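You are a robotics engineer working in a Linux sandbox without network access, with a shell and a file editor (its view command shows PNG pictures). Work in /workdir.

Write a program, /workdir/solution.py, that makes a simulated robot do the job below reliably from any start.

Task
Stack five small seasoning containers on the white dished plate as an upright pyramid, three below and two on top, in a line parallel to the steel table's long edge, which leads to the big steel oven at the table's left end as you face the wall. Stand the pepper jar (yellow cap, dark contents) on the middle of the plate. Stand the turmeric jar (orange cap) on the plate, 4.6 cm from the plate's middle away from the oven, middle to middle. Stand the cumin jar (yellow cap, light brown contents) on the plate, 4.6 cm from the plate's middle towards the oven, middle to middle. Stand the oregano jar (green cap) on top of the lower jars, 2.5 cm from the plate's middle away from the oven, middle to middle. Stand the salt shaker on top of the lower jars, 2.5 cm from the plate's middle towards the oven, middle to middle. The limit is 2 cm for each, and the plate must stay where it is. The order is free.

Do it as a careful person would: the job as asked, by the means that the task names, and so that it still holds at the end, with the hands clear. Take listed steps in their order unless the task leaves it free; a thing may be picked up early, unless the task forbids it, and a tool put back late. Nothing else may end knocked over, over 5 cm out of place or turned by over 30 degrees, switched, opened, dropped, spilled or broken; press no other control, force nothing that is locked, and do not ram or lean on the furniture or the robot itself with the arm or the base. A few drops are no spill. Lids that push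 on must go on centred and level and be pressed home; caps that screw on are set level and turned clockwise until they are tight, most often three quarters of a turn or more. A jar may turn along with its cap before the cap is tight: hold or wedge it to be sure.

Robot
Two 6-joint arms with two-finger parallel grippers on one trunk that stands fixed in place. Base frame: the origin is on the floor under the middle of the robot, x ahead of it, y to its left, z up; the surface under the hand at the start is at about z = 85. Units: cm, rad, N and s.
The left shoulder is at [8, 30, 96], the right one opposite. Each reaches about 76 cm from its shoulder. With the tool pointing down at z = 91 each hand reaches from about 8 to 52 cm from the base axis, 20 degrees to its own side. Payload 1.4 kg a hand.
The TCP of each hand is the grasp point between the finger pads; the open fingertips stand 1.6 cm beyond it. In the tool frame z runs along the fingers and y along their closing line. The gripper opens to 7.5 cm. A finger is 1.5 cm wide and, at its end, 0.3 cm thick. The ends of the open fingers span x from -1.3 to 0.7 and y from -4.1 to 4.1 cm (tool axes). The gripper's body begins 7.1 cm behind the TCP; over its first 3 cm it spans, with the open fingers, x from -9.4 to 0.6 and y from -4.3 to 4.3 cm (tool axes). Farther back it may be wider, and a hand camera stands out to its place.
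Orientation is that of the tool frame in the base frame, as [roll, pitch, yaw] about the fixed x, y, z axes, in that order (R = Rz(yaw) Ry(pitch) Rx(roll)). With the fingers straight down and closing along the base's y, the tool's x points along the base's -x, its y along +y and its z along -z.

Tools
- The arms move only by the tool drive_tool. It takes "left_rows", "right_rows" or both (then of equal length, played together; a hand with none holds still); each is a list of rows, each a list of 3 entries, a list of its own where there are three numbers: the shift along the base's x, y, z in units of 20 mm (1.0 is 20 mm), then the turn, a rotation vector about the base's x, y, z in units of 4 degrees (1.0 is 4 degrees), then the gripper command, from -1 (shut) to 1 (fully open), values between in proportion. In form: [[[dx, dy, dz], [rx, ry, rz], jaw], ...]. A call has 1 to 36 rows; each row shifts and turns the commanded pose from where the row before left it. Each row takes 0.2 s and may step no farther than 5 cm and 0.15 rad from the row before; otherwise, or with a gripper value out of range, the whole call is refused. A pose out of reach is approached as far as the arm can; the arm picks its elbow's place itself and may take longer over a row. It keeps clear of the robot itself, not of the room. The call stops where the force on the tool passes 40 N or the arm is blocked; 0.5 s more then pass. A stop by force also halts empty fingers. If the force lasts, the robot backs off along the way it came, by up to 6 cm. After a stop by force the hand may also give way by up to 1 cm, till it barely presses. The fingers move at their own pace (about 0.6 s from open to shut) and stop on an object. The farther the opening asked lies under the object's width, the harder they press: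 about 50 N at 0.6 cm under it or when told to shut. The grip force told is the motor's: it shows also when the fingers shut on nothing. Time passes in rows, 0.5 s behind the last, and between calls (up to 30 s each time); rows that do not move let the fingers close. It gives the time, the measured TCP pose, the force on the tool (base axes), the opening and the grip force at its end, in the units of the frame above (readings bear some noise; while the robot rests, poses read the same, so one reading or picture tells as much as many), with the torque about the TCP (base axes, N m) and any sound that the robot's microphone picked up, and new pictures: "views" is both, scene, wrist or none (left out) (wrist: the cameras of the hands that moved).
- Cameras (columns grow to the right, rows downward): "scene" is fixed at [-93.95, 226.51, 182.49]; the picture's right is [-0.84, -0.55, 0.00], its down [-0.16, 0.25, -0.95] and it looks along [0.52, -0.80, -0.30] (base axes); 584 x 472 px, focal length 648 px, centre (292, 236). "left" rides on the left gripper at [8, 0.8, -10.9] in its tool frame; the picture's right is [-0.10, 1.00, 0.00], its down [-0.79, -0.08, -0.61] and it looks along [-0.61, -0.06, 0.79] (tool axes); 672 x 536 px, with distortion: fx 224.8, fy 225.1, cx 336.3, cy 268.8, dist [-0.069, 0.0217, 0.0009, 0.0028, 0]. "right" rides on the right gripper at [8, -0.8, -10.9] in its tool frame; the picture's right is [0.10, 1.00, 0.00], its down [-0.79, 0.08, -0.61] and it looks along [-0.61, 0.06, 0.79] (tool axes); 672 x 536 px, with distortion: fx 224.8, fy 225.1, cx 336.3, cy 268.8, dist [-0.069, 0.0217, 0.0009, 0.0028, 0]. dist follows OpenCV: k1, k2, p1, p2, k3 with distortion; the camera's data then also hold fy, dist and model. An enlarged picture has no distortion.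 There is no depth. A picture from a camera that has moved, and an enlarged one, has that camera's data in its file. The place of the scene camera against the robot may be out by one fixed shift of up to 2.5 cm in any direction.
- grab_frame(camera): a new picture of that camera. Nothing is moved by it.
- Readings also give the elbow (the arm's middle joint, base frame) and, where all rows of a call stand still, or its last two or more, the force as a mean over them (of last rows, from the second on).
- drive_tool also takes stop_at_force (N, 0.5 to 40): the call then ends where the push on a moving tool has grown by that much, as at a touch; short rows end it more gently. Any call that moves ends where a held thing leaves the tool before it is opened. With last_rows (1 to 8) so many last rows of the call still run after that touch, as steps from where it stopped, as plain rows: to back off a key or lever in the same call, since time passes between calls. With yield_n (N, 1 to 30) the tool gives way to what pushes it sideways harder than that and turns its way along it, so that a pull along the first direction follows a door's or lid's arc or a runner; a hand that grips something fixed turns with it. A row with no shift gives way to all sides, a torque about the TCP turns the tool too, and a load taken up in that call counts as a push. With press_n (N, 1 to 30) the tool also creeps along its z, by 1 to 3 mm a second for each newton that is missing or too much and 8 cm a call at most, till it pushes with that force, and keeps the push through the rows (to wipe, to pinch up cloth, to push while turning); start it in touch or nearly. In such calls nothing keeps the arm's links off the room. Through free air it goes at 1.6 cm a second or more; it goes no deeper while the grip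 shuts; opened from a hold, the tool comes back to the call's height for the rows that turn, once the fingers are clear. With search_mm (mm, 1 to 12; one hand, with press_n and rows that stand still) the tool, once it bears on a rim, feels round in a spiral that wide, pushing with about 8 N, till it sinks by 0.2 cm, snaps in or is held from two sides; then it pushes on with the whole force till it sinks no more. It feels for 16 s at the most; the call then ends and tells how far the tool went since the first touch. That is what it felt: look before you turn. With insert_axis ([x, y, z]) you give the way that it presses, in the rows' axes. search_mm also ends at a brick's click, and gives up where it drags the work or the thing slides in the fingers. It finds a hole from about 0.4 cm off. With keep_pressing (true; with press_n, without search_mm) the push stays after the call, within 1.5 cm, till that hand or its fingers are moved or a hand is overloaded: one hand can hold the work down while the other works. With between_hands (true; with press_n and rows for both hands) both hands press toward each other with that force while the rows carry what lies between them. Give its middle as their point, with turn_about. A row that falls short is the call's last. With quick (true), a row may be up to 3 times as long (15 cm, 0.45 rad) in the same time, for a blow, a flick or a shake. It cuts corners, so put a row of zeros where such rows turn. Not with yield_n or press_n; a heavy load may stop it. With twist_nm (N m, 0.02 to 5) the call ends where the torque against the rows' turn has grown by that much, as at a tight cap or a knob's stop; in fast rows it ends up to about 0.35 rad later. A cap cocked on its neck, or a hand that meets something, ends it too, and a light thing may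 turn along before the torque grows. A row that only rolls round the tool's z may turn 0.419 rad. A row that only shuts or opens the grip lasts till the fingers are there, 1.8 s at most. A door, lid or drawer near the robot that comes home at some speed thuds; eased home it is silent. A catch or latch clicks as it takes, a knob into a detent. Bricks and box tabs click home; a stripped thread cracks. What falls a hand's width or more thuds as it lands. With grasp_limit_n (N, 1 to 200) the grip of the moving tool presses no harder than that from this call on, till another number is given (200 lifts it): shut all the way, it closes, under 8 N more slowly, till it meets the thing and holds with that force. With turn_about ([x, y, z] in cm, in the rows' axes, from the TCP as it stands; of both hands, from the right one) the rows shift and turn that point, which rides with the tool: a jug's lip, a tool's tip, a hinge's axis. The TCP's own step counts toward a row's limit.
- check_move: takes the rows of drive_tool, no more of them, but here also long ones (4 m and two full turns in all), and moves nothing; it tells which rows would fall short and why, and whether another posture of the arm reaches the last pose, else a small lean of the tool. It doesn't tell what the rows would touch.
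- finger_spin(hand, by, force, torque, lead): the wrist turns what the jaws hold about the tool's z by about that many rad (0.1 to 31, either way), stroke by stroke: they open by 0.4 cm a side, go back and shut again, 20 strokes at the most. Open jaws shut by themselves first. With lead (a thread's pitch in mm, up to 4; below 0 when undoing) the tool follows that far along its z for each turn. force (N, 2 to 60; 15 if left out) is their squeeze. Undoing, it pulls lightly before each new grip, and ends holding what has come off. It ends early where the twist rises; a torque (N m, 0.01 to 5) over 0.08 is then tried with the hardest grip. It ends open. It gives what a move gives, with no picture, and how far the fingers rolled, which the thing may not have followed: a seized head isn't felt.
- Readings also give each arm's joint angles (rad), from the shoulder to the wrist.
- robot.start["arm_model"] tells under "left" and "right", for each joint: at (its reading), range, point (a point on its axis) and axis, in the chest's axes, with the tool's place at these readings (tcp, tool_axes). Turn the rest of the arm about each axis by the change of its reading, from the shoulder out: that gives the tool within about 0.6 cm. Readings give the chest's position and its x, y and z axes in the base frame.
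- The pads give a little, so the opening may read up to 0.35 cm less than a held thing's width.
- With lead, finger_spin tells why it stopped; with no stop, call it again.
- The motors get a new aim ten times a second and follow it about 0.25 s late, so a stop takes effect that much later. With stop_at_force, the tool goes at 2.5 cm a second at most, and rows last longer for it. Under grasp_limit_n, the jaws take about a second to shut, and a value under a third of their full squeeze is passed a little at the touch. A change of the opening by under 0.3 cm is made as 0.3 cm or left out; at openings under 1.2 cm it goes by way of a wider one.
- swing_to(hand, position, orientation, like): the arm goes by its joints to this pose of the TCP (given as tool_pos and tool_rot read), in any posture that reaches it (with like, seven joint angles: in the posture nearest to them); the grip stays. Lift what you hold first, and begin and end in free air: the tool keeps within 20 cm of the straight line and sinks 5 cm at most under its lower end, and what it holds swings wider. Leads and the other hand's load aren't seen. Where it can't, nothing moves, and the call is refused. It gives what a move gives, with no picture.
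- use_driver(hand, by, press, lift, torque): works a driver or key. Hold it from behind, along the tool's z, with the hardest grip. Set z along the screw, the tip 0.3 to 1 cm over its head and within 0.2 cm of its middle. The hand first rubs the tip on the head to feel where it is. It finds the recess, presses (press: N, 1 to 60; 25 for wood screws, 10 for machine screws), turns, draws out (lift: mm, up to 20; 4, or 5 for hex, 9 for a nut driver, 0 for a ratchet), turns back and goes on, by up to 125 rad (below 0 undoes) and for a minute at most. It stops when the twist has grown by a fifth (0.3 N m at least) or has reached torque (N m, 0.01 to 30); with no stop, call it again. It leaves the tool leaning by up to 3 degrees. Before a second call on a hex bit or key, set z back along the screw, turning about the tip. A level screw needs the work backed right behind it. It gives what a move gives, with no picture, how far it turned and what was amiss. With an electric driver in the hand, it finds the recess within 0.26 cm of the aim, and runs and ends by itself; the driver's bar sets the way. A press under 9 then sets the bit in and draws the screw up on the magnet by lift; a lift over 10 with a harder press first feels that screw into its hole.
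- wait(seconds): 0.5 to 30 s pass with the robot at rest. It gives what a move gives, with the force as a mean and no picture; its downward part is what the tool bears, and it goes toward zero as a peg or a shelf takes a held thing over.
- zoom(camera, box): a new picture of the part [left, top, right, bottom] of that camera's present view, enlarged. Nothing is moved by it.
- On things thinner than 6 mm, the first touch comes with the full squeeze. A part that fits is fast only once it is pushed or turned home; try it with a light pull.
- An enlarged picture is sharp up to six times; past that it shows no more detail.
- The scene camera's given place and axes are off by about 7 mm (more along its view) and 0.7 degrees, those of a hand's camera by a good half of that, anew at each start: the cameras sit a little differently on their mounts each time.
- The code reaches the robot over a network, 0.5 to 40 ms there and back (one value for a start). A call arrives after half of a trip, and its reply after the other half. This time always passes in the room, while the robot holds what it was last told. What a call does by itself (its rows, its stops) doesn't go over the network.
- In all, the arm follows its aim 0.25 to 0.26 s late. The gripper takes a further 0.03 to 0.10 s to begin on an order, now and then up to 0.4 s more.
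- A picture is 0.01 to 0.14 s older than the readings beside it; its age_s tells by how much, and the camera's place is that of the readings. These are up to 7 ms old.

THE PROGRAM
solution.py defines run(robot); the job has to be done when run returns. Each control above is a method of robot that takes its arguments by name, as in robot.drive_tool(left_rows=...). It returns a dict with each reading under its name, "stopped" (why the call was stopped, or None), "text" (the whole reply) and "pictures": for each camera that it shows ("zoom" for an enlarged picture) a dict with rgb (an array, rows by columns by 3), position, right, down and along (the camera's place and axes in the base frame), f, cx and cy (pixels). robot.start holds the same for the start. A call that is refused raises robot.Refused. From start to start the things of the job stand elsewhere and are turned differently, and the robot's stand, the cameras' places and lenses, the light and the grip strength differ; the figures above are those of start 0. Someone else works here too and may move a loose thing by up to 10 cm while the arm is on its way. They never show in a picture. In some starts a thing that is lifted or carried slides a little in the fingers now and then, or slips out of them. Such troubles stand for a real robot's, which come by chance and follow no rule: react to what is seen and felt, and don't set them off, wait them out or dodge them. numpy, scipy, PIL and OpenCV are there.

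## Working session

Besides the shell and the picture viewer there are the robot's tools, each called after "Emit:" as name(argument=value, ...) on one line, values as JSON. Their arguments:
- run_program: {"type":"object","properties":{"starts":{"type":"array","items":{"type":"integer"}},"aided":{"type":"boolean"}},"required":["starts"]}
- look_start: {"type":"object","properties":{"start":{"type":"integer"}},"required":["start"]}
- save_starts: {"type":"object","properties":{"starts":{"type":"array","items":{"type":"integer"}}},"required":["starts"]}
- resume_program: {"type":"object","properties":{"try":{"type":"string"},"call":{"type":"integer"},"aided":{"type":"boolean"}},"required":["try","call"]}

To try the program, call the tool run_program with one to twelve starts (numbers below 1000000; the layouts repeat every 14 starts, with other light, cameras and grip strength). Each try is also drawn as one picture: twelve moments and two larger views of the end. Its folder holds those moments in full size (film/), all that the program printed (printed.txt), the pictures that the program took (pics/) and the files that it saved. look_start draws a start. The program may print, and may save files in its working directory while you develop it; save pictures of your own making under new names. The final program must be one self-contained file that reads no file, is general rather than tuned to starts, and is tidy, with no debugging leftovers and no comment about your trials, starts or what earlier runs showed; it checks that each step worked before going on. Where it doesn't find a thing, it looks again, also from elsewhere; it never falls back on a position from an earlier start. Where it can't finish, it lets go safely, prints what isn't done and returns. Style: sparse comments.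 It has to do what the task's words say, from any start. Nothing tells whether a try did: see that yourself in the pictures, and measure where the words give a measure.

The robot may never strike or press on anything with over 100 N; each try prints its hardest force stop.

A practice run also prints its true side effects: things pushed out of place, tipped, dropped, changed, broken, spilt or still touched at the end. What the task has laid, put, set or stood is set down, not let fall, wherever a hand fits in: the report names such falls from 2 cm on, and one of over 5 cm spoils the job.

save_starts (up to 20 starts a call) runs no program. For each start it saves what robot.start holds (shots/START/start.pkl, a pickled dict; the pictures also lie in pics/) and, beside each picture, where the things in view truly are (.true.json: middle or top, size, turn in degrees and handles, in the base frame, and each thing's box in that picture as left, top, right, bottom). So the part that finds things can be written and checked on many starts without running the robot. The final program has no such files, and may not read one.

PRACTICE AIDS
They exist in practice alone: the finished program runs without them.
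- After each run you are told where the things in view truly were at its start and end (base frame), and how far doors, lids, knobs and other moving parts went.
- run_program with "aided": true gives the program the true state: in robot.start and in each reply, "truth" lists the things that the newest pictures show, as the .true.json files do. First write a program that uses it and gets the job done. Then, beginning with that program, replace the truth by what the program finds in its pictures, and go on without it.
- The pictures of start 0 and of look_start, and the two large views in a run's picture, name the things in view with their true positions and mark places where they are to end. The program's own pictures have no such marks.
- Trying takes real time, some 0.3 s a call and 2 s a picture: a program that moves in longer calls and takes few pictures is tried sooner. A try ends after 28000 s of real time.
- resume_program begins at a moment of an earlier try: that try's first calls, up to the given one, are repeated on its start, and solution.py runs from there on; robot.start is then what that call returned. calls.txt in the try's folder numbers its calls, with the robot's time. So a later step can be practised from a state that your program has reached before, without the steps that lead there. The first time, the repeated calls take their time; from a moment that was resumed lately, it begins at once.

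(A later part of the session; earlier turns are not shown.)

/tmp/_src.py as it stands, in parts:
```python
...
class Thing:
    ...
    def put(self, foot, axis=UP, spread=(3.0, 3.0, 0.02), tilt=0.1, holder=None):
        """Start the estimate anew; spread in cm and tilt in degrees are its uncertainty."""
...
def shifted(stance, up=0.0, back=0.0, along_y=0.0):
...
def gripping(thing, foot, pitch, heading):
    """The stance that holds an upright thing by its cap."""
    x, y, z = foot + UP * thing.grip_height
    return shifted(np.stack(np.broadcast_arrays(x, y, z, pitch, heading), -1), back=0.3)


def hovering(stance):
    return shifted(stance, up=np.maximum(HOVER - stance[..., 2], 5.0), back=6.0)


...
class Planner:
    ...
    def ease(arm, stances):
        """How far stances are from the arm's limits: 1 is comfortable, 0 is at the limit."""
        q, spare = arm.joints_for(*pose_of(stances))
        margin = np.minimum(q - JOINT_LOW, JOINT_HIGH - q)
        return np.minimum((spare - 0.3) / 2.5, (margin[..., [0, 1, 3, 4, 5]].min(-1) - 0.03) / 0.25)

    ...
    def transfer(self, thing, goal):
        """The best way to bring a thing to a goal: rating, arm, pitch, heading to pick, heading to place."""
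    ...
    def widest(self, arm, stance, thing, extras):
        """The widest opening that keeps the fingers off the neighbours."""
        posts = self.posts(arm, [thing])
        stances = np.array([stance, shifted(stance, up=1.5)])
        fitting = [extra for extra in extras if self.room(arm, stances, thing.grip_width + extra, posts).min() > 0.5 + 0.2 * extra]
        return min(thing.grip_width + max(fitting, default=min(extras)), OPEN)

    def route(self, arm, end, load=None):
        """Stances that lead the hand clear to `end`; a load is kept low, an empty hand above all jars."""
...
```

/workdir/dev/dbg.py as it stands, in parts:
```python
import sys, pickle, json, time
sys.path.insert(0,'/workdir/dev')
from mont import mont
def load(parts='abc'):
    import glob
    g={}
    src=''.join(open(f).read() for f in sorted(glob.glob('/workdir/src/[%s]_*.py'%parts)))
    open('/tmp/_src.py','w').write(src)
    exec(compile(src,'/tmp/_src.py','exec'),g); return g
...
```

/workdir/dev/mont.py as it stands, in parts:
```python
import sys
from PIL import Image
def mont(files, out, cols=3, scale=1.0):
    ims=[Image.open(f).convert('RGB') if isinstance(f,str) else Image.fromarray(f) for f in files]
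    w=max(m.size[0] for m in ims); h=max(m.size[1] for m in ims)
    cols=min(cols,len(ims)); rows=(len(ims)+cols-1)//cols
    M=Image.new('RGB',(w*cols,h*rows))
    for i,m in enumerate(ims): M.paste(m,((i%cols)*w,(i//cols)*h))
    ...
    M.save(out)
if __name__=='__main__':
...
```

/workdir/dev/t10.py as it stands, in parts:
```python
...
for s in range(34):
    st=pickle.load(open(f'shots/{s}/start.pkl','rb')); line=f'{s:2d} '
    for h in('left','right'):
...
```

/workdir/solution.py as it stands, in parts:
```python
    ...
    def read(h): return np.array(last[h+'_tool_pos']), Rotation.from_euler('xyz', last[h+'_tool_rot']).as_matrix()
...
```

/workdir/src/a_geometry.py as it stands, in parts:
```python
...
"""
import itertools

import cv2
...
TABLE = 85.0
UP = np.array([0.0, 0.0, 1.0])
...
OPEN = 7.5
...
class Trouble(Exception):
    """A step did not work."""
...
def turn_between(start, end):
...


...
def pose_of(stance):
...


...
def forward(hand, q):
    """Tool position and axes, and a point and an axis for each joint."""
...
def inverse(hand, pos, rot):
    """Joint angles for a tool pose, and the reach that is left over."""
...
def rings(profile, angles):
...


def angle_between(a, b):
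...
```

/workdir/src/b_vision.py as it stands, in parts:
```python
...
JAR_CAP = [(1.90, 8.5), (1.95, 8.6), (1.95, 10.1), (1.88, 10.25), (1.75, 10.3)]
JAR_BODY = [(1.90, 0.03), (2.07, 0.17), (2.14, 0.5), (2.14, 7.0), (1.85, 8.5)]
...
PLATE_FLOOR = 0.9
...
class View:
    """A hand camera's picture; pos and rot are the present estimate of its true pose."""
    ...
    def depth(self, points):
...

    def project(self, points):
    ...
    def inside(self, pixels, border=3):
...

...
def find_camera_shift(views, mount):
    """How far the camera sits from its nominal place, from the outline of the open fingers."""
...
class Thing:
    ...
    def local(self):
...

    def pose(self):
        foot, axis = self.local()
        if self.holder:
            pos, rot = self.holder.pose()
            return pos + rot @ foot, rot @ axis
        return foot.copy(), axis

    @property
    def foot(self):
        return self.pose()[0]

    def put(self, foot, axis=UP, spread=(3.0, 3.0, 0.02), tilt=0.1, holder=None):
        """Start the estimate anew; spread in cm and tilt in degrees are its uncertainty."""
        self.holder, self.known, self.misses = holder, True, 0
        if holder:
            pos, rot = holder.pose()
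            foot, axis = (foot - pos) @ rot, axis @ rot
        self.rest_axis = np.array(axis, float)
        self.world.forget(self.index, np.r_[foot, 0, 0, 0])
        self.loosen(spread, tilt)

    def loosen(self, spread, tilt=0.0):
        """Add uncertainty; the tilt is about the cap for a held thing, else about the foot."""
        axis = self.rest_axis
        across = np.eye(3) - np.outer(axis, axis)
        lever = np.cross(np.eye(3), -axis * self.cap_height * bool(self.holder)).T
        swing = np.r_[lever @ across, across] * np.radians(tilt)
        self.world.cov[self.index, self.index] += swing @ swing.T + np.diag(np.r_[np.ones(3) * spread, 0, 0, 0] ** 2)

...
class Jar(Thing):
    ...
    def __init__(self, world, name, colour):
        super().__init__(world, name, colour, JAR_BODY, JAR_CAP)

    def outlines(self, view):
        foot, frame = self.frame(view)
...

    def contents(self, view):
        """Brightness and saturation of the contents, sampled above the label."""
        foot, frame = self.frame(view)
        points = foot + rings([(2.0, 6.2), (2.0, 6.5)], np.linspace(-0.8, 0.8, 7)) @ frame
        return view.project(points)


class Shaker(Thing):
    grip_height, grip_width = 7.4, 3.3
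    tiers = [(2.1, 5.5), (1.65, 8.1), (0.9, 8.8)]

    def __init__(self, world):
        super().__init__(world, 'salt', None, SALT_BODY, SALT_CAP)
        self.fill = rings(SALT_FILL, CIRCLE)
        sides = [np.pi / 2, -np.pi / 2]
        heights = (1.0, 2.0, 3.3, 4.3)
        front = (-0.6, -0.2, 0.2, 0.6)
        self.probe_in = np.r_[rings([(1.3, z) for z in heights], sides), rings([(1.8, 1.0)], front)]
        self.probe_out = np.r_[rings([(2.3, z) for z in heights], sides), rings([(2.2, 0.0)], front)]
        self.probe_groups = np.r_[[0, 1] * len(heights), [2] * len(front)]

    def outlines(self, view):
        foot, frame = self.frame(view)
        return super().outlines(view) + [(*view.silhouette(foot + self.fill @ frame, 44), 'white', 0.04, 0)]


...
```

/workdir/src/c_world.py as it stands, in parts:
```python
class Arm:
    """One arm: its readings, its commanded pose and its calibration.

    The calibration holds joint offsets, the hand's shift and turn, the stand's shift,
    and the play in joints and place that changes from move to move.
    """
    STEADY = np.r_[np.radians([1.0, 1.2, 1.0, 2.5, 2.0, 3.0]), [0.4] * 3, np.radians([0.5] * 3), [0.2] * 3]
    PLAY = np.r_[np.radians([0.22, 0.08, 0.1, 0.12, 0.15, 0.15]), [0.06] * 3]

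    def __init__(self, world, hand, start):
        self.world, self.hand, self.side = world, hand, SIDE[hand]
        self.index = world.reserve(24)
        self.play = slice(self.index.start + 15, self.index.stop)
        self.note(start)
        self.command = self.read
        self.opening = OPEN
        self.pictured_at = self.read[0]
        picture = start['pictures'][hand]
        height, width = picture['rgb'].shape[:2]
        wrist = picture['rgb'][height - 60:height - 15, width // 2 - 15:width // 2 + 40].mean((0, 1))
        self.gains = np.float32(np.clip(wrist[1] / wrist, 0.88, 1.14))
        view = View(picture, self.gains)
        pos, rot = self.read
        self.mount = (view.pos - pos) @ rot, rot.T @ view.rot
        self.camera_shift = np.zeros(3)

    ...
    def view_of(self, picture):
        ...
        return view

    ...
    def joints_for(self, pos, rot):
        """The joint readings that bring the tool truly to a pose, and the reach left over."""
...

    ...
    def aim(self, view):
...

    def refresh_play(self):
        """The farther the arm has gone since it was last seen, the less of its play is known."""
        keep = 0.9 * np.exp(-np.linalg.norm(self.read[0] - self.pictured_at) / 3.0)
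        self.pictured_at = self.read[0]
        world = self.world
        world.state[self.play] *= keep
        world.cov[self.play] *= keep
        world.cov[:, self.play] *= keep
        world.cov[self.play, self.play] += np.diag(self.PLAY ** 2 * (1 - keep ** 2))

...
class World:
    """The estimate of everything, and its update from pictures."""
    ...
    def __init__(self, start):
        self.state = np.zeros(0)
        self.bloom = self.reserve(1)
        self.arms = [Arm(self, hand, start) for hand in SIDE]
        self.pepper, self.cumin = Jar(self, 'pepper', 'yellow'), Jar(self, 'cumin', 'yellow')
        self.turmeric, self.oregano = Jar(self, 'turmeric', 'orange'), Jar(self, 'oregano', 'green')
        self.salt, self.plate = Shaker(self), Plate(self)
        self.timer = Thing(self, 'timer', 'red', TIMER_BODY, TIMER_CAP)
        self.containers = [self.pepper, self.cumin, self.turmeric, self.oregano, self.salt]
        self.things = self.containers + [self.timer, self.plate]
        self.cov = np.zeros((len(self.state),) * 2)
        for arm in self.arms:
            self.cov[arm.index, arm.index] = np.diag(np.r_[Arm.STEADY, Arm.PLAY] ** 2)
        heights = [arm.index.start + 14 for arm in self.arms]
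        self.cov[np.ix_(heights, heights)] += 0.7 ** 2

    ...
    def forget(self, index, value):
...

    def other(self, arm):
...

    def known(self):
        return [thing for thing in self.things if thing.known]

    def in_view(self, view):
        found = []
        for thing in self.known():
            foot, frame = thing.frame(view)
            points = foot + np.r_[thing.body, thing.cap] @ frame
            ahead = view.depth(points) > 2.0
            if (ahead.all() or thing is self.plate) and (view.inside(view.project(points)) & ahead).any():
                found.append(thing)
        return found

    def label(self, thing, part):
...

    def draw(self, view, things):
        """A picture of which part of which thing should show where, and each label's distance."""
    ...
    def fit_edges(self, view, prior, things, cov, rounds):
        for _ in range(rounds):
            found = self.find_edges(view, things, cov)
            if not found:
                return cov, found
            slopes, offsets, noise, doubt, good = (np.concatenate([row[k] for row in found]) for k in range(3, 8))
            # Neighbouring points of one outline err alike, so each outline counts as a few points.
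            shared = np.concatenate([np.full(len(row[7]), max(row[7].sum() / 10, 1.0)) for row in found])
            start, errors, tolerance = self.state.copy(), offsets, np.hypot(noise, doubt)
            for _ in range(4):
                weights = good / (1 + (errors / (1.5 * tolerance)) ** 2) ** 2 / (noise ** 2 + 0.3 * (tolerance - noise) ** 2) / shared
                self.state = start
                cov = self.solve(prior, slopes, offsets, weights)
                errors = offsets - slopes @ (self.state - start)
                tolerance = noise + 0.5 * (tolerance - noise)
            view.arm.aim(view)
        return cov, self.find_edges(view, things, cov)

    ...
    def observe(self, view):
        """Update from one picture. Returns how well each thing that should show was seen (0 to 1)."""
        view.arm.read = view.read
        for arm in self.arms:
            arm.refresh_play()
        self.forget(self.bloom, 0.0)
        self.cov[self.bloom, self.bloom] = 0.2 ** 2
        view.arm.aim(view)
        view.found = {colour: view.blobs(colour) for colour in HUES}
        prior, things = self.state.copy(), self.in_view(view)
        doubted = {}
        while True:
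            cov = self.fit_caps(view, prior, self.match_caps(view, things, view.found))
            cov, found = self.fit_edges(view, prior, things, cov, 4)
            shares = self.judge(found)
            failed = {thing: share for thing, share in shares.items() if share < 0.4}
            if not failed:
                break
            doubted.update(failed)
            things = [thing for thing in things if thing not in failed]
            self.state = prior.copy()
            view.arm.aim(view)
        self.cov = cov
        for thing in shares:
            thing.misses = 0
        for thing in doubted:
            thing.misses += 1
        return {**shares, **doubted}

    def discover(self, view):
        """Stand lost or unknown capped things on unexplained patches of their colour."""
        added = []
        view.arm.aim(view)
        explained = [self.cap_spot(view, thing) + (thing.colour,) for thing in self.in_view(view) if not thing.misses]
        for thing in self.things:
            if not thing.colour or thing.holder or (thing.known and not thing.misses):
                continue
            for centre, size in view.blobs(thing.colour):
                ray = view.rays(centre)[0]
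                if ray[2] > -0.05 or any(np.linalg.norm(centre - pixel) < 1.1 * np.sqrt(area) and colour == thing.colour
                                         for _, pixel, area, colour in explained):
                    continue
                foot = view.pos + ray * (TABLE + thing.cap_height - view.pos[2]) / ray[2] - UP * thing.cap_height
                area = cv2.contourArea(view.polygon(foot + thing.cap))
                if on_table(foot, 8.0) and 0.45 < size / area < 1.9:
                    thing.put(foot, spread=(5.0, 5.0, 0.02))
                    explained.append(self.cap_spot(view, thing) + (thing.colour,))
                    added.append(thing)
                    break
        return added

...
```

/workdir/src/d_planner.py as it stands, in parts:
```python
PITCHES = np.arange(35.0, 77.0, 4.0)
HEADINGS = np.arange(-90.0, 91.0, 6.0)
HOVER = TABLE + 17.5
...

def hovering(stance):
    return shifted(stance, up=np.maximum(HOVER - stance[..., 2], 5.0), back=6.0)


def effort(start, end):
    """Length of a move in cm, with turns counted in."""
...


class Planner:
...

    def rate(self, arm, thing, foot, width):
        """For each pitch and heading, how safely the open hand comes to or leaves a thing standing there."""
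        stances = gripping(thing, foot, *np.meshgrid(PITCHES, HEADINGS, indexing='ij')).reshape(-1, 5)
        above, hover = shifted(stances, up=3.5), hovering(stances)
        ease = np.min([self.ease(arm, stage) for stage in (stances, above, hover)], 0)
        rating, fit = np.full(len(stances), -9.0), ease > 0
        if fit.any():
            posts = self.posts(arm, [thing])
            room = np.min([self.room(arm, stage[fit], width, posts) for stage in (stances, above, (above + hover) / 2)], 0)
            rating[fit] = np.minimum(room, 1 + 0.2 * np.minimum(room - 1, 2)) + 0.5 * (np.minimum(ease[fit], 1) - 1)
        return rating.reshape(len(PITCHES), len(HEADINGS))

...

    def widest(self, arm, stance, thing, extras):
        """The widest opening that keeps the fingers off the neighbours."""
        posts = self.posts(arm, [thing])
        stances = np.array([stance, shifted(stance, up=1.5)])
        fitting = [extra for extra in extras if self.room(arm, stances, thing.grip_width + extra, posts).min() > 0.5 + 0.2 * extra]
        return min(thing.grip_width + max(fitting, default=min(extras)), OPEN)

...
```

```bash
cd /workdir && cat > dev/layouts.py <<'E'
import json
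def layout(s):
    T={}
    for k in (s%14,s%14+14,s%14+28):
        try:
            for c in ['scene','left','right']:
                for t in json.load(open(f'/workdir/shots/{k}/pics/000_{c}.true.json'))['things']:
                    if 'centre' in t: T[(t['name'],tuple(t['centre']))]=t
        except FileNotFoundError: pass
    jars=[t['centre'][:2] for t in T.values() if t['name']=='spice jar']
    out=dict(zip(('pepper','turmeric','cumin','oregano'),jars))
    for t in T.values():
        k={'salt shaker':'salt','side plate':'plate','kitchen timer':'timer'}.get(t['name'])
        if k: out[k]=t['centre'][:2]
    return out
E
cat > dev/t13.py <<'E'
import sys; sys.path.insert(0,'/workdir/dev')
from dbg import *
from layouts import layout
for s in range(14):
    st=pickle.load(open(f'shots/{s}/start.pkl','rb')); W=World(st); P=Planner(W)
    for k,v in layout(s).items(): getattr(W,k).put(np.r_[v,85.])
    def setarm(a,stance): a.read=pose_of(stance)
    park=lambda a:[34,42*a.side,112,42,-45*a.side]
    out=[]; t0=time.time()
    for name,dy,z in (('pepper',0,.9),('turmeric',-4.8,.9),('cumin',4.8,.9),('salt',2.55,11.2),('oregano',-2.55,11.2)):
        for a in W.arms: setarm(a,park(a))
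        t=getattr(W,name); goal=W.plate.foot+[0,dy,z]
        r,a,pitch,h1,h2=P.transfer(t,goal)
        g=gripping(t,t.foot,pitch,h1); e=gripping(t,goal,pitch,h2)
        try:
            w1=P.widest(a,g,t,(1.6,2.4,3.2)); p1=P.route(a,hovering(g)); setarm(a,g); a.width=t.grip_width
            t.put(t.foot,holder=a); setarm(a,shifted(g,up=3.5))
            p2=P.route(a,shifted(e,up=2.6,along_y=2*np.sign(dy)*(z<2 or name=='oregano')),t)
            w2=P.widest(a,e,t,(0.9,1.4,2.0))
            out.append('%s %s %.2f p%d %d>%d w%.1f/%.1f z%.0f n%d'%(name[:3],a.hand[0],r,pitch,h1,h2,w1,w2,p2[:-1,2].max()-85-t.grip_height,len(p2)))
        except Trouble as x: out.append('%s %s %.2f %s'%(name[:3],a.hand[0],r,x))
        t.put(goal); a.width=7.5
    print(s,' | '.join(out),round(time.time()-t0,1))
E
python dev/t13.py
```

```text
0 pep l 1.40 p51 -42>-42 w7.1/5.9 z4 n5 | tur r 0.81 p71 54>54 w7.1/5.3 z4 n5 | cum l 1.05 p47 -24>-54 w7.1/5.9 z4 n4 | sal l 1.40 p51 -36>-36 w6.5/5.3 z14 n4 | ore l 1.22 p47 -48>-48 w7.1/5.9 z18 n4 0.6
1 pep l 1.40 p47 -60>-60 w7.1/5.9 z4 n5 | tur r 0.90 no clear way for the right arm | cum l 1.21 p59 -6>-66 w7.1/5.9 z4 n4 | sal l 1.40 p51 -42>-42 w6.5/5.3 z14 n4 | ore l 1.17 p55 -18>-18 w7.1/5.9 z14 n4 0.6
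2 pep l 1.40 p51 -72>-72 w7.1/5.9 z4 n4 | tur r 1.40 p51 60>78 w7.1/5.9 z4 n4 | cum l 1.40 p51 -60>-78 w7.1/5.9 z4 n4 | sal l 1.40 p51 -48>-48 w6.5/5.3 z14 n4 | ore r 1.28 p67 24>60 w7.1/5.9 z14 n5 0.6
3 pep l 1.40 p51 -66>-66 w7.1/5.9 z4 n4 | tur r 1.40 p59 60>78 w7.1/5.9 z4 n4 | cum l 1.34 p47 -42>-72 w7.1/5.9 z4 n4 | sal l 1.40 p51 -48>-48 w6.5/5.3 z14 n4 | ore r 1.40 p67 60>60 w7.1/5.9 z14 n4 0.5
4 pep l 1.33 p67 -54>-54 w7.1/5.9 z4 n4 | tur r 1.06 no clear way for the right arm | cum l 1.14 no clear way for the left arm | sal l 1.13 p67 -24>-24 w6.5/5.3 z14 n4 | ore r 0.89 no clear way for the right arm 0.6
5 pep r 1.40 p55 -42>6 w7.1/5.9 z4 n4 | tur r 1.40 p63 66>78 w7.1/5.9 z4 n4 | cum l 1.34 p55 0>-72 w7.1/5.9 z4 n5 | sal l 1.40 p51 -30>-30 w6.5/5.3 z14 n4 | ore r 1.11 p71 18>60 w7.1/5.9 z14 n4 0.5
6 pep r 1.40 p51 6>6 w7.1/5.9 z4 n4 | tur r 1.40 p59 36>78 w7.1/5.9 z4 n4 | cum l 1.34 p51 -72>-72 w7.1/5.9 z4 n4 | sal l 1.40 p51 -36>-36 w6.5/5.3 z14 n4 | ore r 1.40 p63 42>60 w7.1/5.9 z14 n4 0.5
7 pep l 1.40 p51 -78>-78 w7.1/5.9 z4 n4 | tur r 1.40 p51 78>78 w7.1/5.9 z4 n4 | cum l 1.34 p55 -48>-72 w7.1/5.9 z4 n4 | sal l 1.40 p51 -42>-42 w6.5/5.3 z14 n4 | ore r 1.40 p67 48>60 w7.1/5.9 z14 n5 0.6
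8 pep r 1.40 p51 -42>-42 w7.1/5.9 z4 n4 | tur r 1.23 p51 42>66 w7.1/5.9 z4 n4 | cum l 1.01 p51 -54>-54 w7.1/5.9 z4 n5 | sal r 1.40 p51 0>0 w6.5/5.3 z14 n4 | ore r 1.39 p55 30>60 w7.1/5.9 z14 n4 0.6
9 pep l 1.40 p51 -54>-54 w7.1/5.9 z4 n4 | tur r 1.31 p67 54>72 w7.1/5.9 z4 n4 | cum l 1.32 p63 -54>-72 w7.1/5.9 z4 n4 | sal l 1.40 p51 -30>-30 w6.5/5.3 z14 n4 | ore r 1.30 p71 60>60 w7.1/5.9 z14 n4 0.5
10 pep r 1.40 p51 -12>-12 w7.1/5.9 z4 n4 | tur r 1.32 p63 18>72 w7.1/5.9 z4 n4 | cum l 1.31 p67 -36>-72 w7.1/5.9 z4 n4 | sal r 1.40 p55 36>30 w6.5/5.3 z14 n4 | ore r 1.22 p71 0>60 w7.1/5.9 z14 n4 0.5
11 pep r 1.40 p51 -36>-36 w7.1/5.9 z4 n4 | tur r 1.33 p59 36>72 w7.1/5.9 z4 n4 | cum l 1.40 p59 -66>-78 w7.1/5.9 z4 n4 | sal r 1.40 p51 42>42 w6.5/5.3 z14 n4 | ore r 1.39 p51 18>60 w7.1/5.9 z14 n4 0.7
12 pep l 1.40 p51 -42>-42 w7.1/5.9 z4 n4 | tur r 1.04 no clear way for the right arm | cum l 1.10 p59 18>-60 w7.1/5.9 z4 n4 | sal l 1.40 p51 -24>-24 w6.5/5.3 z14 n4 | ore l 1.15 p63 0>-12 w7.1/5.9 z18 n4 0.7
13 pep l 1.40 p51 -54>-54 w7.1/5.9 z4 n4 | tur r 1.33 p59 -24>78 w7.1/5.9 z4 n4 | cum l 1.27 p39 -12>-66 w7.1/5.9 z4 n4 | sal l 1.40 p51 -54>-54 w6.5/5.3 z14 n4 | ore r 1.40 p63 54>60 w7.1/5.9 z14 n4 0.5
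```

```bash
cd /workdir && cat > dev/t14.py <<'E'
import sys; sys.path.insert(0,'/workdir/dev')
from dbg import *
from layouts import layout
s=4
st=pickle.load(open(f'shots/{s}/start.pkl','rb')); W=World(st); P=Planner(W)
for k,v in layout(s).items(): getattr(W,k).put(np.r_[v,85.])
W.pepper.put(W.plate.foot+[0,0,.9])
park=lambda a:np.array([34,42*a.side,112,42,-45*a.side])
for a in W.arms: a.read=pose_of(park(a))
t=W.turmeric; goal=W.plate.foot+[0,-4.8,.9]
r,a,pitch,h1,h2=P.transfer(t,goal); print(r,a.hand,pitch,h1,h2)
g=gripping(t,t.foot,pitch,h1); e=gripping(t,goal,pitch,h2)
S=np.linspace(park(a),hovering(g),8); print(np.c_[S,P.ease(a,S),a.joints_for(*pose_of(S))[0]])
S=np.linspace(shifted(g,up=3.5),shifted(e,up=2.6,along_y=-2),8); print(np.c_[S,P.ease(a,S),a.joints_for(*pose_of(S))[0]])
E
python dev/t14.py
```

```text
1.0615266457537738 right 75.0 60.0 60.0
[[ 34.   -42.   112.    42.    45.    -0.98  -0.67   0.14   0.91   1.74   0.73  -1.41]
 [ 37.41 -40.07 110.64  46.71  47.14  -0.36  -0.59   0.15   0.99   1.59   0.8   -1.34]
 [ 40.81 -38.13 109.29  51.43  49.29   0.28  -0.52   0.18   1.06   1.43   0.87  -1.27]
 [ 44.22 -36.2  107.93  56.14  51.43   0.96  -0.45   0.22   1.11   1.26   0.95  -1.19]
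 [ 47.63 -34.26 106.57  60.86  53.57   1.67  -0.4    0.28   1.14   1.08   1.01  -1.11]
 [ 51.04 -32.33 105.21  65.57  55.71   1.69  -0.34   0.35   1.15   0.89   1.08  -1.01]
 [ 54.44 -30.39 103.86  70.29  57.86   1.44  -0.3    0.44   1.15   0.68   1.14  -0.89]
 [ 57.85 -28.46 102.5   75.    60.     1.21  -0.25   0.54   1.13   0.45   1.2   -0.75]]
[[ 60.85 -23.26  97.9   75.    60.     1.59  -0.13   0.62   1.22   0.1    1.1   -0.56]
 [ 61.64 -20.42  97.9   75.    60.     1.79  -0.07   0.64   1.21   0.03   1.05  -0.49]
 [ 62.42 -17.57  97.9   75.    60.     1.99  -0.01   0.66   1.19  -0.02   1.    -0.43]
 [ 63.21 -14.73  97.9   75.    60.     2.2    0.05   0.69   1.15  -0.05   0.95  -0.38]
 [ 63.99 -11.89  97.9   75.    60.     2.4    0.1    0.73   1.09  -0.06   0.9   -0.34]
 [ 64.78  -9.05  97.9   75.    60.     2.48   0.15   0.78   1.02  -0.06   0.85  -0.31]
 [ 65.56  -6.2   97.9   75.    60.     2.03   0.2    0.83   0.92  -0.04   0.81  -0.28]
 [ 66.35  -3.36  97.9   75.    60.     1.52   0.25   0.9    0.8   -0.01   0.76  -0.26]]
```

```bash
cd /workdir && cat > dev/t15.py <<'E'
import sys; sys.path.insert(0,'/workdir/dev')
from dbg import *
st=pickle.load(open(f'shots/0/start.pkl','rb')); W=World(st); P=Planner(W); a=W.arms[0]
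for S in ([34,36,112,40,-5],[36,36,111,42,5],[42,17,114,48,5],[42,17,112,48,-15],[38,36,111,55,-30],[36,38,111,58,-35],[34,38,110,58,-30],[32,40,110,58,-25],[46,28,114,35,25],[50,14,114,38,-15],[30,25,108,25,0],[48,44,112,42,-30],[48,44,112,50,-40],[54,30,114,45,-10],[40,8,112,48,-10]):
    S=np.array(S,float); p,R=pose_of(S); print(S,round(float(P.ease(a,S)),2),a.joints_for(p,R)[0],'cam',p+R@[8,.8,-10.9], 'elbow',forward('left',a.joints_for(p,R)[0])[2][2])
E
python dev/t15.py
```

```text
[ 34.  36. 112.  40.  -5.] 1.33 [ 0.31 -0.27  1.35  1.17 -0.25  0.31] cam [ 20.98  37.94 115.21] elbow [  1.17  28.44 121.42]
[ 36.  36. 111.  42.   5.] 1.89 [ 0.24 -0.28  1.42  1.03 -0.1   0.11] cam [ 22.74  35.64 113.75] elbow [  0.95  28.78 121.39]
[ 42.  17. 114.  48.   5.] 1.82 [-0.48  0.01  1.09  1.05  0.41 -0.4 ] cam [ 28.53  16.62 115.35] elbow [  8.08  28.92 122.39]
[ 42.  17. 112.  48. -15.] 2.55 [-0.37 -0.08  1.29  0.86  0.08 -0.08] cam [ 29.21  21.25 113.35] elbow [  5.79  30.08 122.3 ]
[ 38.  36. 111.  55. -30.] 1.99 [ 0.48 -0.2   1.44  1.   -0.76  0.73] cam [ 26.69  43.45 110.7 ] elbow [  3.12  28.5  121.86]
[ 36.  38. 111.  58. -35.] 1.29 [ 0.63 -0.16  1.41  1.18 -0.93  1.  ] cam [ 25.41  46.39 109.99] elbow [  4.22  28.7  122.05]
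[ 34.  38. 110.  58. -30.] 1.62 [ 0.67 -0.28  1.55  1.1  -0.91  0.92] cam [ 22.72  45.43 108.99] elbow [  1.83  26.71 121.36]
[ 32.  40. 110.  58. -25.] 1.45 [ 0.78 -0.31  1.57  1.14 -0.92  0.96] cam [ 20.12  46.42 108.99] elbow [  1.61  25.67 121.09]
[ 46.  28. 114.  35.  25.] 0.09 [-0.13  0.37  0.52  1.48  0.31 -0.48] cam [ 34.06  23.31 118.34] elbow [ 17.35  28.5  120.64]
[ 50.  14. 114.  38. -15.] -0.21 [-0.36  0.7   0.    1.54  0.06 -0.08] cam [ 37.64  18.14 117.66] elbow [ 23.77  23.23 116.17]
[ 30.  25. 108.  25.   0.] 0.72 [-0.24 -0.26  1.41  1.32  0.1  -0.21] cam [ 18.14  25.8  114.5 ] elbow [  1.43  31.1  121.52]
[ 48.  44. 112.  42. -30.] -0.25 [ 0.47  0.59  0.29  1.56 -0.6   0.86] cam [ 36.93  51.31 114.75] elbow [ 20.86  37.62 117.92]
[ 48.  44. 112.  50. -40.] -0.45 [ 0.54  0.62  0.3   1.61 -0.81  1.07] cam [ 38.18  53.29 112.88] elbow [ 20.81  38.83 117.54]
[ 54.  30. 114.  45. -10.] 0.55 [ 0.04  0.45  0.51  1.16 -0.15  0.15] cam [ 40.98  33.11 116.05] elbow [ 19.51  30.52 119.74]
[ 40.   8. 112.  48. -10.] 2.24 [-0.69  0.05  1.14  0.94  0.38 -0.36] cam [ 26.89  11.12 113.35] elbow [  8.6   27.85 122.35]
```

```bash
cd /workdir && python - <<'E'
p='/workdir/src/d_planner.py'; s=open(p).read()
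a=s.index('    def rate(self'); b=s.index('    def widest(')
s=s[:a]+'''    def rate(self, arm, thing, stances, extra):
        """For stances at a thing: how safely the hand, opened by `extra`, comes to it and leaves it."""
        flat = stances.reshape(-1, 5)
        above, hover = shifted(flat, up=3.5), hovering(flat)
        ease = np.min([self.ease(arm, stage) for stage in (flat, above, hover)], 0)
        rating, fit = np.full(len(flat), -9.0), ease > 0
        if fit.any():
            posts, width = self.posts(arm, [thing]), thing.grip_width + extra
            room = np.min([self.room(arm, stage[fit], width, posts) for stage in (flat, above, (above + hover) / 2)], 0)
            rating[fit] = np.minimum(room, 1 + 0.2 * np.minimum(room - 1, 2)) + 0.5 * (np.minimum(ease[fit], 1) - 1)
        straight = np.degrees(np.arctan2(flat[:, 1] - 30 * arm.side, flat[:, 0] - 6))
        return (rating - 0.001 * abs(flat[:, 4] - straight) - 0.002 * abs(straight)).reshape(stances.shape[:-1])

    def transfer(self, thing, goal):
        """The best way to bring a thing to a goal: its rating, the arm and the stance to pick it."""
        grid = np.meshgrid(PITCHES, HEADINGS, indexing='ij')
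        picks, places = gripping(thing, thing.foot, *grid), gripping(thing, goal, *grid)
        options = []
        for arm in self.world.arms:
            pick, place = self.rate(arm, thing, picks, 2.4), self.rate(arm, thing, places, 0.9).max(1, keepdims=True)
            worst = np.minimum(pick, place)
            score = worst + 0.3 * (pick + place) - 0.0003 * (grid[0] - 50) ** 2
            best = np.unravel_index(score.argmax(), score.shape)
            options.append((score[best], worst[best], arm, picks[best]))
        return max(options, key=lambda option: option[0])[1:]

    def delivery(self, thing, goal):
        """The rating and the heading of the best way to stand a held thing on a goal."""
        rating = self.rate(thing.holder, thing, standing(thing, goal, HEADINGS), 0.9)
        best = np.argmax(rating - 0.0005 * abs(HEADINGS - thing.holder.stance()[4]))
        return rating[best], HEADINGS[best]

'''+s[b:]
s=s.replace('''def hovering(stance):''','''def standing(thing, goal, heading):
    """The stance that holds a held thing upright with its foot on the goal."""
    foot, axis = thing.local()
    stance = np.stack(np.broadcast_arrays(*goal, np.degrees(np.arctan2(-axis[0], -axis[2])), heading), -1)
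    stance[..., :3] -= pose_of(stance)[1] @ foot
    return stance


def hovering(stance):''')
open(p,'w').write(s)

p='/workdir/src/b_vision.py'; s=open(p).read()
a=s.index('    def contents(self'); b=s.index('class Shaker')
s=s[:a]+'''    def note_contents(self, view, labels):
        """Record how light the contents look above the label, against the cap."""
        foot, frame = self.frame(view)
        reds = []
        for part, profile in enumerate(([(2.1, 6.1), (2.1, 6.4)], [(1.95, 9.0), (1.95, 9.7)])):
            pixels = view.project(foot + rings(profile, np.linspace(-0.8, 0.8, 7)) @ frame)
            clear = view.inside(pixels) & (view.pick(labels, pixels) == self.world.label(self, part))
            if clear.sum() < 8:
                return
            reds.append(np.median(view.pick(view.soft, pixels[clear])[:, 0]))
        self.shades.append(reds[0] / (reds[1] + 1))


'''+s[b:]
s=s.replace('''        super().__init__(world, name, colour, JAR_BODY, JAR_CAP)
''','''        super().__init__(world, name, colour, JAR_BODY, JAR_CAP)
        self.shades = []
''')
s=s.replace('''    def put(self, foot''','''    @property
    def missing(self):
        return not self.known or self.misses > 0

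    def put(self, foot''')
open(p,'w').write(s)

p='/workdir/src/c_world.py'; s=open(p).read()
s=s.replace('''        self.command = self.read
''','')
s=s.replace('"""One arm: its readings, its commanded pose and its calibration.','"""One arm: its readings and its calibration.')
s=s.replace('''        self.forget(self.bloom, 0.0)
''','''        for thing in self.known():
            thing.loosen((0.3, 0.1, 0.3) if thing.holder else (0.03, 0.03, 0.0), 2.5 if thing.holder else 0.0)
        self.forget(self.bloom, 0.0)
''')
s=s.replace('''        for thing in doubted:
            thing.misses += 1
''','''        for thing in doubted:
            thing.misses += 1
        labels = self.draw(view, things)[0]
        for jar in (self.pepper, self.cumin):
            if jar in shares:
                jar.note_contents(view, labels)
''')
s=s.replace('''    def discover(self, view):''','''    def name_yellow_jars(self):
        """Of the two jars with yellow caps, the pepper has the darker contents."""
        if np.median(self.pepper.shades) > np.median(self.cumin.shades):
            self.pepper, self.cumin = self.cumin, self.pepper
            self.pepper.name, self.cumin.name = 'pepper', 'cumin'

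    def discover(self, view):''')
s=s.replace('''                    thing.put(foot, spread=(5.0, 5.0, 0.02))
''','''                    thing.put(foot, spread=(5.0, 5.0, 0.02))
                    thing.shades = []
''')
open(p,'w').write(s)
E
cat > src/e_job.py <<'E'


PARK = (36, 38, 111, 56, -30)
LOOKOUTS = [(35, 36, 112, 40, 5), (42, 18, 113, 47, -8), PARK, (52, 28, 112, 44, -5),
            (30, 24, 108, 26, -10), (42, 46, 110, 48, 15), (46, 16, 112, 48, -35)]
# For each container: its place along y from the plate's middle, and what it stands on.
PYRAMID = {'pepper': (0.0, ()), 'turmeric': (-4.6, ()), 'cumin': (4.6, ()),
           'salt': (2.5, ('pepper', 'cumin')), 'oregano': (-2.5, ('pepper', 'turmeric'))}
GRIP_FORCE = 30
FAST, CARRY, SLOW = 3.0, 1.8, 0.8


def mirrored(stance, arm):
    return np.array(stance, float) * [1, arm.side, 1, 1, arm.side]


class Job:
    def __init__(self, robot):
        self.robot = robot
        self.world = World(robot.start)
        self.planner = Planner(self.world)

    def drive(self, arm, shifts, turns, **options):
        jaw = 2 * arm.opening / OPEN - 1
        rows = [[list(shift / 2), list(np.degrees(twist) / 4), jaw] for shift, twist in zip(shifts, turns)]
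        for first in range(0, len(rows), 36):
            reply = self.robot.drive_tool(**{arm.hand + '_rows': rows[first:first + 36]}, **options)
            for each in self.world.arms:
                each.note(reply)
            load = self.world.load_of(arm)
            if load and arm.width < load.grip_width - 1.0:
                load.drop()
                raise Trouble(f'the {load.name} slipped out')
            if reply['stopped']:
                raise Trouble(f"the {arm.hand} arm was stopped: {reply['stopped']}")

    def grip(self, arm, opening):
        arm.opening = opening
        self.drive(arm, np.zeros((2, 3)), np.zeros((2, 3)), grasp_limit_n=GRIP_FORCE)

    def move(self, arm, stance, pace):
        """Go straight to a stance, starting and ending gently; pace is the longest row in cm."""
        start = arm.stance()
        count = int(np.ceil(1.55 * effort(start, stance) / pace)) + 1
        share = (1 - np.cos(np.linspace(0, np.pi, count + 1)[:, None])) / 2
        q = arm.joints_for(*pose_of(start + share * (stance - start)))[0]
        q += (1 - share) * (inverse(arm.hand, *arm.read)[0] - q[0])
        pos, rot = forward(arm.hand, q)[:2]
        self.drive(arm, np.diff(pos, axis=0), turn_between(rot[:-1], rot[1:]))

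    def settle(self, arm, stance, tolerance=0.12):
        """The joints stop short of their aim, so move again until the readings agree."""
        for _ in range(6):
            miss = arm.stance() - stance
            if np.linalg.norm(miss[:3]) < tolerance and abs(miss[3]) < 1.0:
                break
            self.move(arm, stance, SLOW)

    def travel(self, arm, stance):
        if effort(arm.stance(), stance) < 1.5:
            return
        load = self.world.load_of(arm)
        for corner in self.planner.route(arm, stance, load):
            if effort(arm.stance(), corner) > 1.0:
                self.move(arm, corner, CARRY if load else FAST)

    def picture(self, arm):
        return arm.view_of(self.robot.grab_frame(camera=arm.hand)['pictures'][arm.hand])

    def look(self, arm, view=None):
        """Update the estimate from this arm's camera. Returns the things that were seen."""
        arm.view = view or self.picture(arm)
        shares = self.world.observe(arm.view)
        if self.world.discover(arm.view):
            shares = self.world.observe(arm.view)
        return {thing for thing, share in shares.items() if not thing.misses}

    def watch(self, arm, point):
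        """Like look, with an enlarged picture around a point."""
        view = arm.camera()
        pixel = view.project(point)
        if view.depth(point) < 5 or not view.inside(pixel, 20):
            return set()
        half = np.clip(15 * view.focal[0] / view.depth(point), 48, 150) * np.array([1.2, 1.0])
        pixel = np.clip(pixel, half, view.size - half)
        box = [int(value) for value in np.r_[pixel - half, pixel + half]]
        view = arm.view_of(self.robot.zoom(camera=arm.hand, box=box)['pictures']['zoom'])
        return {thing for thing in self.world.observe(view) if not thing.misses}

    def prepare(self):
        """Raise the hands and find where their cameras sit."""
        for arm in self.world.arms:
            views = [arm.view_of(self.robot.start['pictures'][arm.hand])]
            for stance in (shifted(arm.stance(), up=11), mirrored(LOOKOUTS[0], arm)):
                self.move(arm, stance, FAST)
                views.append(self.picture(arm))
            arm.camera_shift = find_camera_shift(views, arm.mount)

    def search(self, rounds):
        """Look from one place after another until nothing is missing."""
        world, views = self.world, []
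        for number, lookout in enumerate(LOOKOUTS):
            for arm in world.arms:
                self.travel(arm, mirrored(lookout, arm))
                self.look(arm)
                views.append(arm.view)
            for thing in (world.plate, world.salt):
                if thing.missing and number > 0:
                    foot, score = world.sweep(thing, views)
                    if score > 0.3:
                        thing.put(foot, spread=(0.7, 0.7, 0.02))
                        thing.misses = 1
                        for arm in world.arms:
                            world.observe(arm.view)
            missing = [thing.name for thing in world.containers + [world.plate] if thing.missing]
            if not missing and world.pepper.shades and world.cumin.shades and number + 1 >= rounds:
                return world.name_yellow_jars()
        raise Trouble('not found: ' + ', '.join(missing))

    def goal(self, thing):
        """Where a container's foot belongs, with a little air to its neighbours."""
        world = self.world
        along, supports = PYRAMID[thing.name]
        if supports:
            tops = [foot + axis * JAR_CAP[-1][1] for foot, axis in (getattr(world, name).pose() for name in supports)]
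            return np.array([np.mean(tops, 0)[0], tops[0][1] + along + 0.1 * np.sign(along), max(top[2] for top in tops)])
        middle = world.pepper.foot if along else world.plate.foot
        return np.array([middle[0], middle[1] + along + 0.2 * np.sign(along), TABLE + PLATE_FLOOR])

    def in_place(self, thing):
        along, supports = PYRAMID[thing.name]
        foot, axis = thing.pose()
        miss = foot - self.world.plate.foot - [0, along, PLATE_FLOOR + JAR_CAP[-1][1] * bool(supports)]
        return not thing.missing and np.linalg.norm(miss[:2]) < 1.4 and abs(miss[2]) < 0.8 and angle_between(axis, UP) < 10

    def pick(self, arm, thing, stance):
        """Take a standing thing by its cap. False if it is no longer where it was."""
        planned = thing.foot
        self.travel(self.world.other(arm), mirrored(PARK, self.world.other(arm)))
        self.travel(arm, hovering(stance))
        thing.loosen((0.5, 0.5, 0.0))
        if thing not in self.look(arm) or np.linalg.norm(thing.foot - planned) > 2.0:
            return False
        stance = gripping(thing, thing.foot, *stance[3:])
        self.grip(arm, self.planner.widest(arm, stance, thing, (1.6, 2.4, 3.2)))
        for height, tolerance in ((3.5, 0.3), (0.0, 0.12)):
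            self.settle(arm, shifted(gripping(thing, thing.foot, *stance[3:]), up=height), tolerance)
            thing.loosen((0.2, 0.2, 0.0))
            if thing not in self.look(arm) or np.linalg.norm(thing.foot - planned) > 2.5:
                return False
        self.settle(arm, gripping(thing, thing.foot, *stance[3:]))
        self.grip(arm, 0.0)
        if abs(arm.width - thing.grip_width) > 0.7:
            self.grip(arm, thing.grip_width + 1.6)
            thing.misses += 1
            return False
        thing.put(*thing.pose(), spread=0.2, tilt=2.0, holder=arm)
        self.move(arm, shifted(arm.stance(), up=3.8), SLOW)
        self.look(arm)
        return True

    def place(self, thing, goal_now, away):
        """Stand the held thing on goal_now(), coming in from the side `away` along y."""
        arm, observer = thing.holder, self.world.other(thing.holder)
        rating, heading = self.planner.delivery(thing, goal_now())

        def stance(up=0.0, aside=0.0):
            return shifted(standing(thing, goal_now(), heading), up=up, along_y=aside * away)

        def check():
            seen = self.look(arm) | self.watch(observer, goal_now() + UP * 3)
            if thing not in seen:
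                raise Trouble(f'the {thing.name} is not seen in the hand')

        self.travel(arm, stance(2.8, 2.0))
        check()
        self.settle(arm, stance(1.4, 0.6), 0.3)
        for _ in range(3):
            check()
            correction = np.linalg.norm((arm.stance() - stance())[:2])
            self.settle(arm, stance(0.6))
            if correction < 0.25:
                break
        for _ in range(3):
            self.move(arm, stance(-0.2), SLOW / 2)
            check()
            if thing.foot[2] < goal_now()[2] + 0.15:
                break
        foot = np.r_[thing.foot[:2], goal_now()[2]]
        opening = self.planner.widest(arm, arm.stance(), thing, (0.9, 1.4, 2.0))
        thing.put(foot, spread=(0.25, 0.25, 0.1), tilt=1.5)
        self.grip(arm, opening)
        self.withdraw(arm)
        self.look(arm)
        self.watch(observer, foot + UP * 3)

    def withdraw(self, arm):
        start = arm.stance()
        if start[2] < HOVER - 2 or self.planner.room(arm, start[None], OPEN, self.planner.posts(arm), least=1.8)[0] < 1:
            self.move(arm, shifted(start, up=3.5), SLOW)
            self.move(arm, hovering(start), CARRY)
        self.grip(arm, OPEN)

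    def work(self):
        world = self.world
        self.prepare()
        self.search(3)
        for _ in range(16):
            if any(thing.missing for thing in world.containers + [world.plate]):
                self.search(1)
            todo = [getattr(world, name) for name in PYRAMID if not self.in_place(getattr(world, name))]
            for arm in world.arms:
                self.travel(arm, mirrored(PARK, arm))
            if not todo:
                return
            thing = todo[0]
            rating, arm, stance = self.planner.transfer(thing, self.goal(thing))
            try:
                if self.pick(arm, thing, stance):
                    self.place(thing, lambda: self.goal(thing), np.sign(PYRAMID[thing.name][0]))
                else:
                    self.withdraw(arm)
            except Trouble as trouble:
                print(trouble)
                self.grip(arm, OPEN)
                self.withdraw(arm)


def run(robot):
    Job(robot).work()
E
python - <<'E'
p='/workdir/src/c_world.py'; s=open(p).read()
s=s.replace('''    def known(self):
''','''    def load_of(self, arm):
        return next((thing for thing in self.containers if thing.holder is arm), None)

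    def known(self):
''',1)
s=s.replace('''        view = View(picture, self.gains)
        pos, rot = self.read
        self.mount = (view.pos - pos) @ rot, rot.T @ view.rot
''','''        self.view = view = View(picture, self.gains)
        pos, rot = self.read
        self.mount = (view.pos - pos) @ rot, rot.T @ view.rot
''',1)
s=s.replace('''    def refresh_play(self):''','''    def camera(self):
        """The camera where it is now, for projecting only."""
        view = copy.copy(self.view)
        self.aim(view)
        return view

    def refresh_play(self):''',1)
open(p,'w').write(s)
p='/workdir/src/a_geometry.py'; s=open(p).read()
s=s.replace('import itertools\n','import copy\nimport itertools\n',1)
open(p,'w').write(s)
p='/workdir/src/b_vision.py'; s=open(p).read()
s=s.replace('''    def loosen(self''','''    def drop(self):
        """It has left the fingers: expect it on the table below."""
        self.put(np.r_[self.foot[:2], TABLE])
        self.misses = 1

    def loosen(self''',1)
open(p,'w').write(s)
E
cat > dev/spy.py <<'E'


# ---- practice only ----
import pickle, time, traceback, zlib
LOG = dict(calls=[], notes=[])
class Spy:
    def __init__(self, robot):
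        self.r = robot; self.start = robot.start; self.Refused = robot.Refused; self.t = 0; self.truth = robot.start.get('truth', [])
        LOG['start'] = self.start
    def __getattr__(self, name):
        def call(**kw):
            reply = getattr(self.r, name)(**kw)
            LOG['calls'].append((name, kw, reply))
            self.t = reply.get('time_s', self.t)
            if reply.get('pictures') and reply.get('truth'): self.truth = reply['truth']
            return reply
        return call
def note(*a):
    LOG['notes'].append('[%d %.0fs] ' % (len(LOG['calls']), SPY.t) + ' '.join(str(x) for x in a))
def short(x):
    if isinstance(x, (Thing,)): return x.name
    if isinstance(x, Arm): return x.hand
    if isinstance(x, (np.ndarray, np.floating, float)): return np.array2string(np.asarray(x), precision=2, suppress_small=True, separator=' ', max_line_width=999).replace('\n', '')
    if isinstance(x, (tuple, list, set)): return '(' + ','.join(short(y) for y in x) + ')'
    if isinstance(x, dict): return '{' + ' '.join(short(k)[:3] + ':' + short(v) for k, v in x.items()) + '}'
    if isinstance(x, View): return 'view'
    return '' if callable(x) else str(x)
def trace(cls, name, before=False, after=True):
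    if not hasattr(cls, name): return
    f = getattr(cls, name)
    def g(self, *a, **k):
        if before: note('>>', name, short(a))
        r = f(self, *a, **k)
        if after and not (name == 'discover' and not r): note('  ', name, short(a), '->', short(r))
        return r
    setattr(cls, name, g)
for n in ('search', 'pick', 'place', 'withdraw', 'raise_up', 'set_aside', 'give_up'): trace(Job, n, True, n == 'pick')
for n in ('transfer', 'delivery', 'widest', 'route', 'free_spot'): trace(Planner, n)
for n in ('discover',): trace(World, n)
_sweep = World.sweep
def sweep(self, thing, views):
    r = _sweep(self, thing, views); note('   sweep', thing.name, len(views), short(r)); return r
World.sweep = sweep
_observe = World.observe
def observe(self, view, *a, **k):
    r = _observe(self, view, *a, **k)
    errs = []
    for t in self.known():
        nm = {'salt': 'salt shaker', 'plate': 'side plate', 'timer': 'kitchen timer'}.get(t.name, 'spice jar')
        foot, axis = t.pose(); mid = foot + axis * {'salt shaker': 4.4, 'side plate': 1.0, 'kitchen timer': 1.7}.get(nm, 5.0)
        c = [(mid - x['centre'], x['tilt']) for x in SPY.truth if x['name'] == nm]
        if t in r:
            e = min(c, key=lambda e: np.linalg.norm(e[0])) if c else None
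            errs.append('%s%s %.1f' % (t.name[:3], '*' if t.holder else '', r[t]) + (' %.1f,%.1f,%.1f' % tuple(e[0]) if e else '') + (' t%.0f/%s' % (angle_between(axis, UP), e and e[1]) if angle_between(axis, UP) > 0.7 or (e and e[1]) else ''))
    note('   obs', view.arm.hand[0], 'z' if not view.dist.any() else ' ', ' | '.join(errs))
    if 'HOOK' in globals(): HOOK(self, view, r)
    return r
World.observe = observe
_drive = Job.drive
def drive(self, arm, *a, **k):
    try: return _drive(self, arm, *a, **k)
    finally:
        r = LOG['calls'][-1][2]
        note('      drive', arm.hand[0], len(a[0]), short(arm.stance()), 'w', arm.width, 'F', r[arm.hand + '_ft_force'], r['stopped'] or '', 'SOUND' if 'sound' in r['text'].lower() else '')
Job.drive = drive
_run = run
def run(robot):
    global SPY
    SPY = Spy(robot); t0 = time.process_time()
    try: _run(SPY)
    except Exception:
        note(traceback.format_exc()); print(traceback.format_exc()[-600:])
    note('cpu', time.process_time() - t0)
    if not getattr(robot, 'replay', False):
        open('notes.txt', 'w').write('\n'.join(LOG['notes']))
        pickle.dump(LOG, open('log.pkl', 'wb'))
E
cat > dev/build.sh <<'E'
#!/bin/bash
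cd /workdir
cat src/[a-g]_*.py > solution.py
[ "$1" = final ] || cat dev/spy.py >> solution.py
python -m py_compile solution.py && wc -l solution.py
E
chmod +x dev/build.sh && dev/build.sh
```

```text
1301 solution.py
```

Emit:
run_program(starts=[2], aided=true)

```text
start 2: the program ran to its end; ended at 547 s after 361 calls; force stops 0; side effects: salt shaker tipped; salt shaker was dropped, not set down; salt shaker was let fall 7 cm into its place; picture: runs/007_start2/film.png
truly, at the start (base frame, cm): spice jar middle [49.6, -10.8, 90.0], turned 1.0 degrees; side plate middle [50.2, 7.3, 86.0], turned -90.0 degrees; spice jar middle [55.7, -22.3, 90.0], turned 95.0 degrees; spice jar middle [59.4, 22.1, 90.0], turned -174.0 degrees; spice jar middle [69.9, -2.0, 90.0], turned 5.0 degrees; salt shaker middle [60.0, 31.7, 89.4], turned -161.0 degrees; lid middle [55.7, -22.3, 94.4], turned 95.0 degrees; lid middle [59.4, 22.1, 94.4], turned -174.0 degrees; lid middle [49.6, -10.8, 94.4], turned 1.0 degrees; dial middle [73.0, 8.6, 89.8], turned to 0.0 degrees (shut 0.0, open 355.0); kitchen timer middle [73.0, 8.6, 86.7], turned -90.0 degrees; lid middle [69.9, -2.0, 94.4], turned 5.0 degrees
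truly, at the end (base frame, cm): spice jar middle [49.9, 7.9, 90.6], turned 21.0 degrees; side plate middle [50.2, 7.3, 86.0], turned -90.0 degrees; spice jar middle [49.5, 2.9, 90.6], turned 161.0 degrees; spice jar middle [50.2, 12.5, 90.6], turned 119.0 degrees; spice jar middle [69.9, -2.0, 90.0], turned 5.0 degrees; steel table top top [61.6, 45.0, 85.0], turned -90.0 degrees; salt shaker middle [50.8, 36.7, 86.9], turned -137.0 degrees; lid middle [50.2, 12.5, 95.1], turned 119.0 degrees; lid middle [49.9, 7.9, 95.1], turned 21.0 degrees; lid middle [49.5, 2.9, 95.1], turned 161.0 degrees; dial middle [73.0, 8.6, 89.8], turned to 0.0 degrees (shut 0.0, open 355.0); kitchen timer middle [73.0, 8.6, 86.7], turned -90.0 degrees
truly, parts that move: dial turns from 0 (shut) to 355 (open) degrees: 0 at the start, 0 to 0 on the way, 0 at the end
the salt slipped out
```

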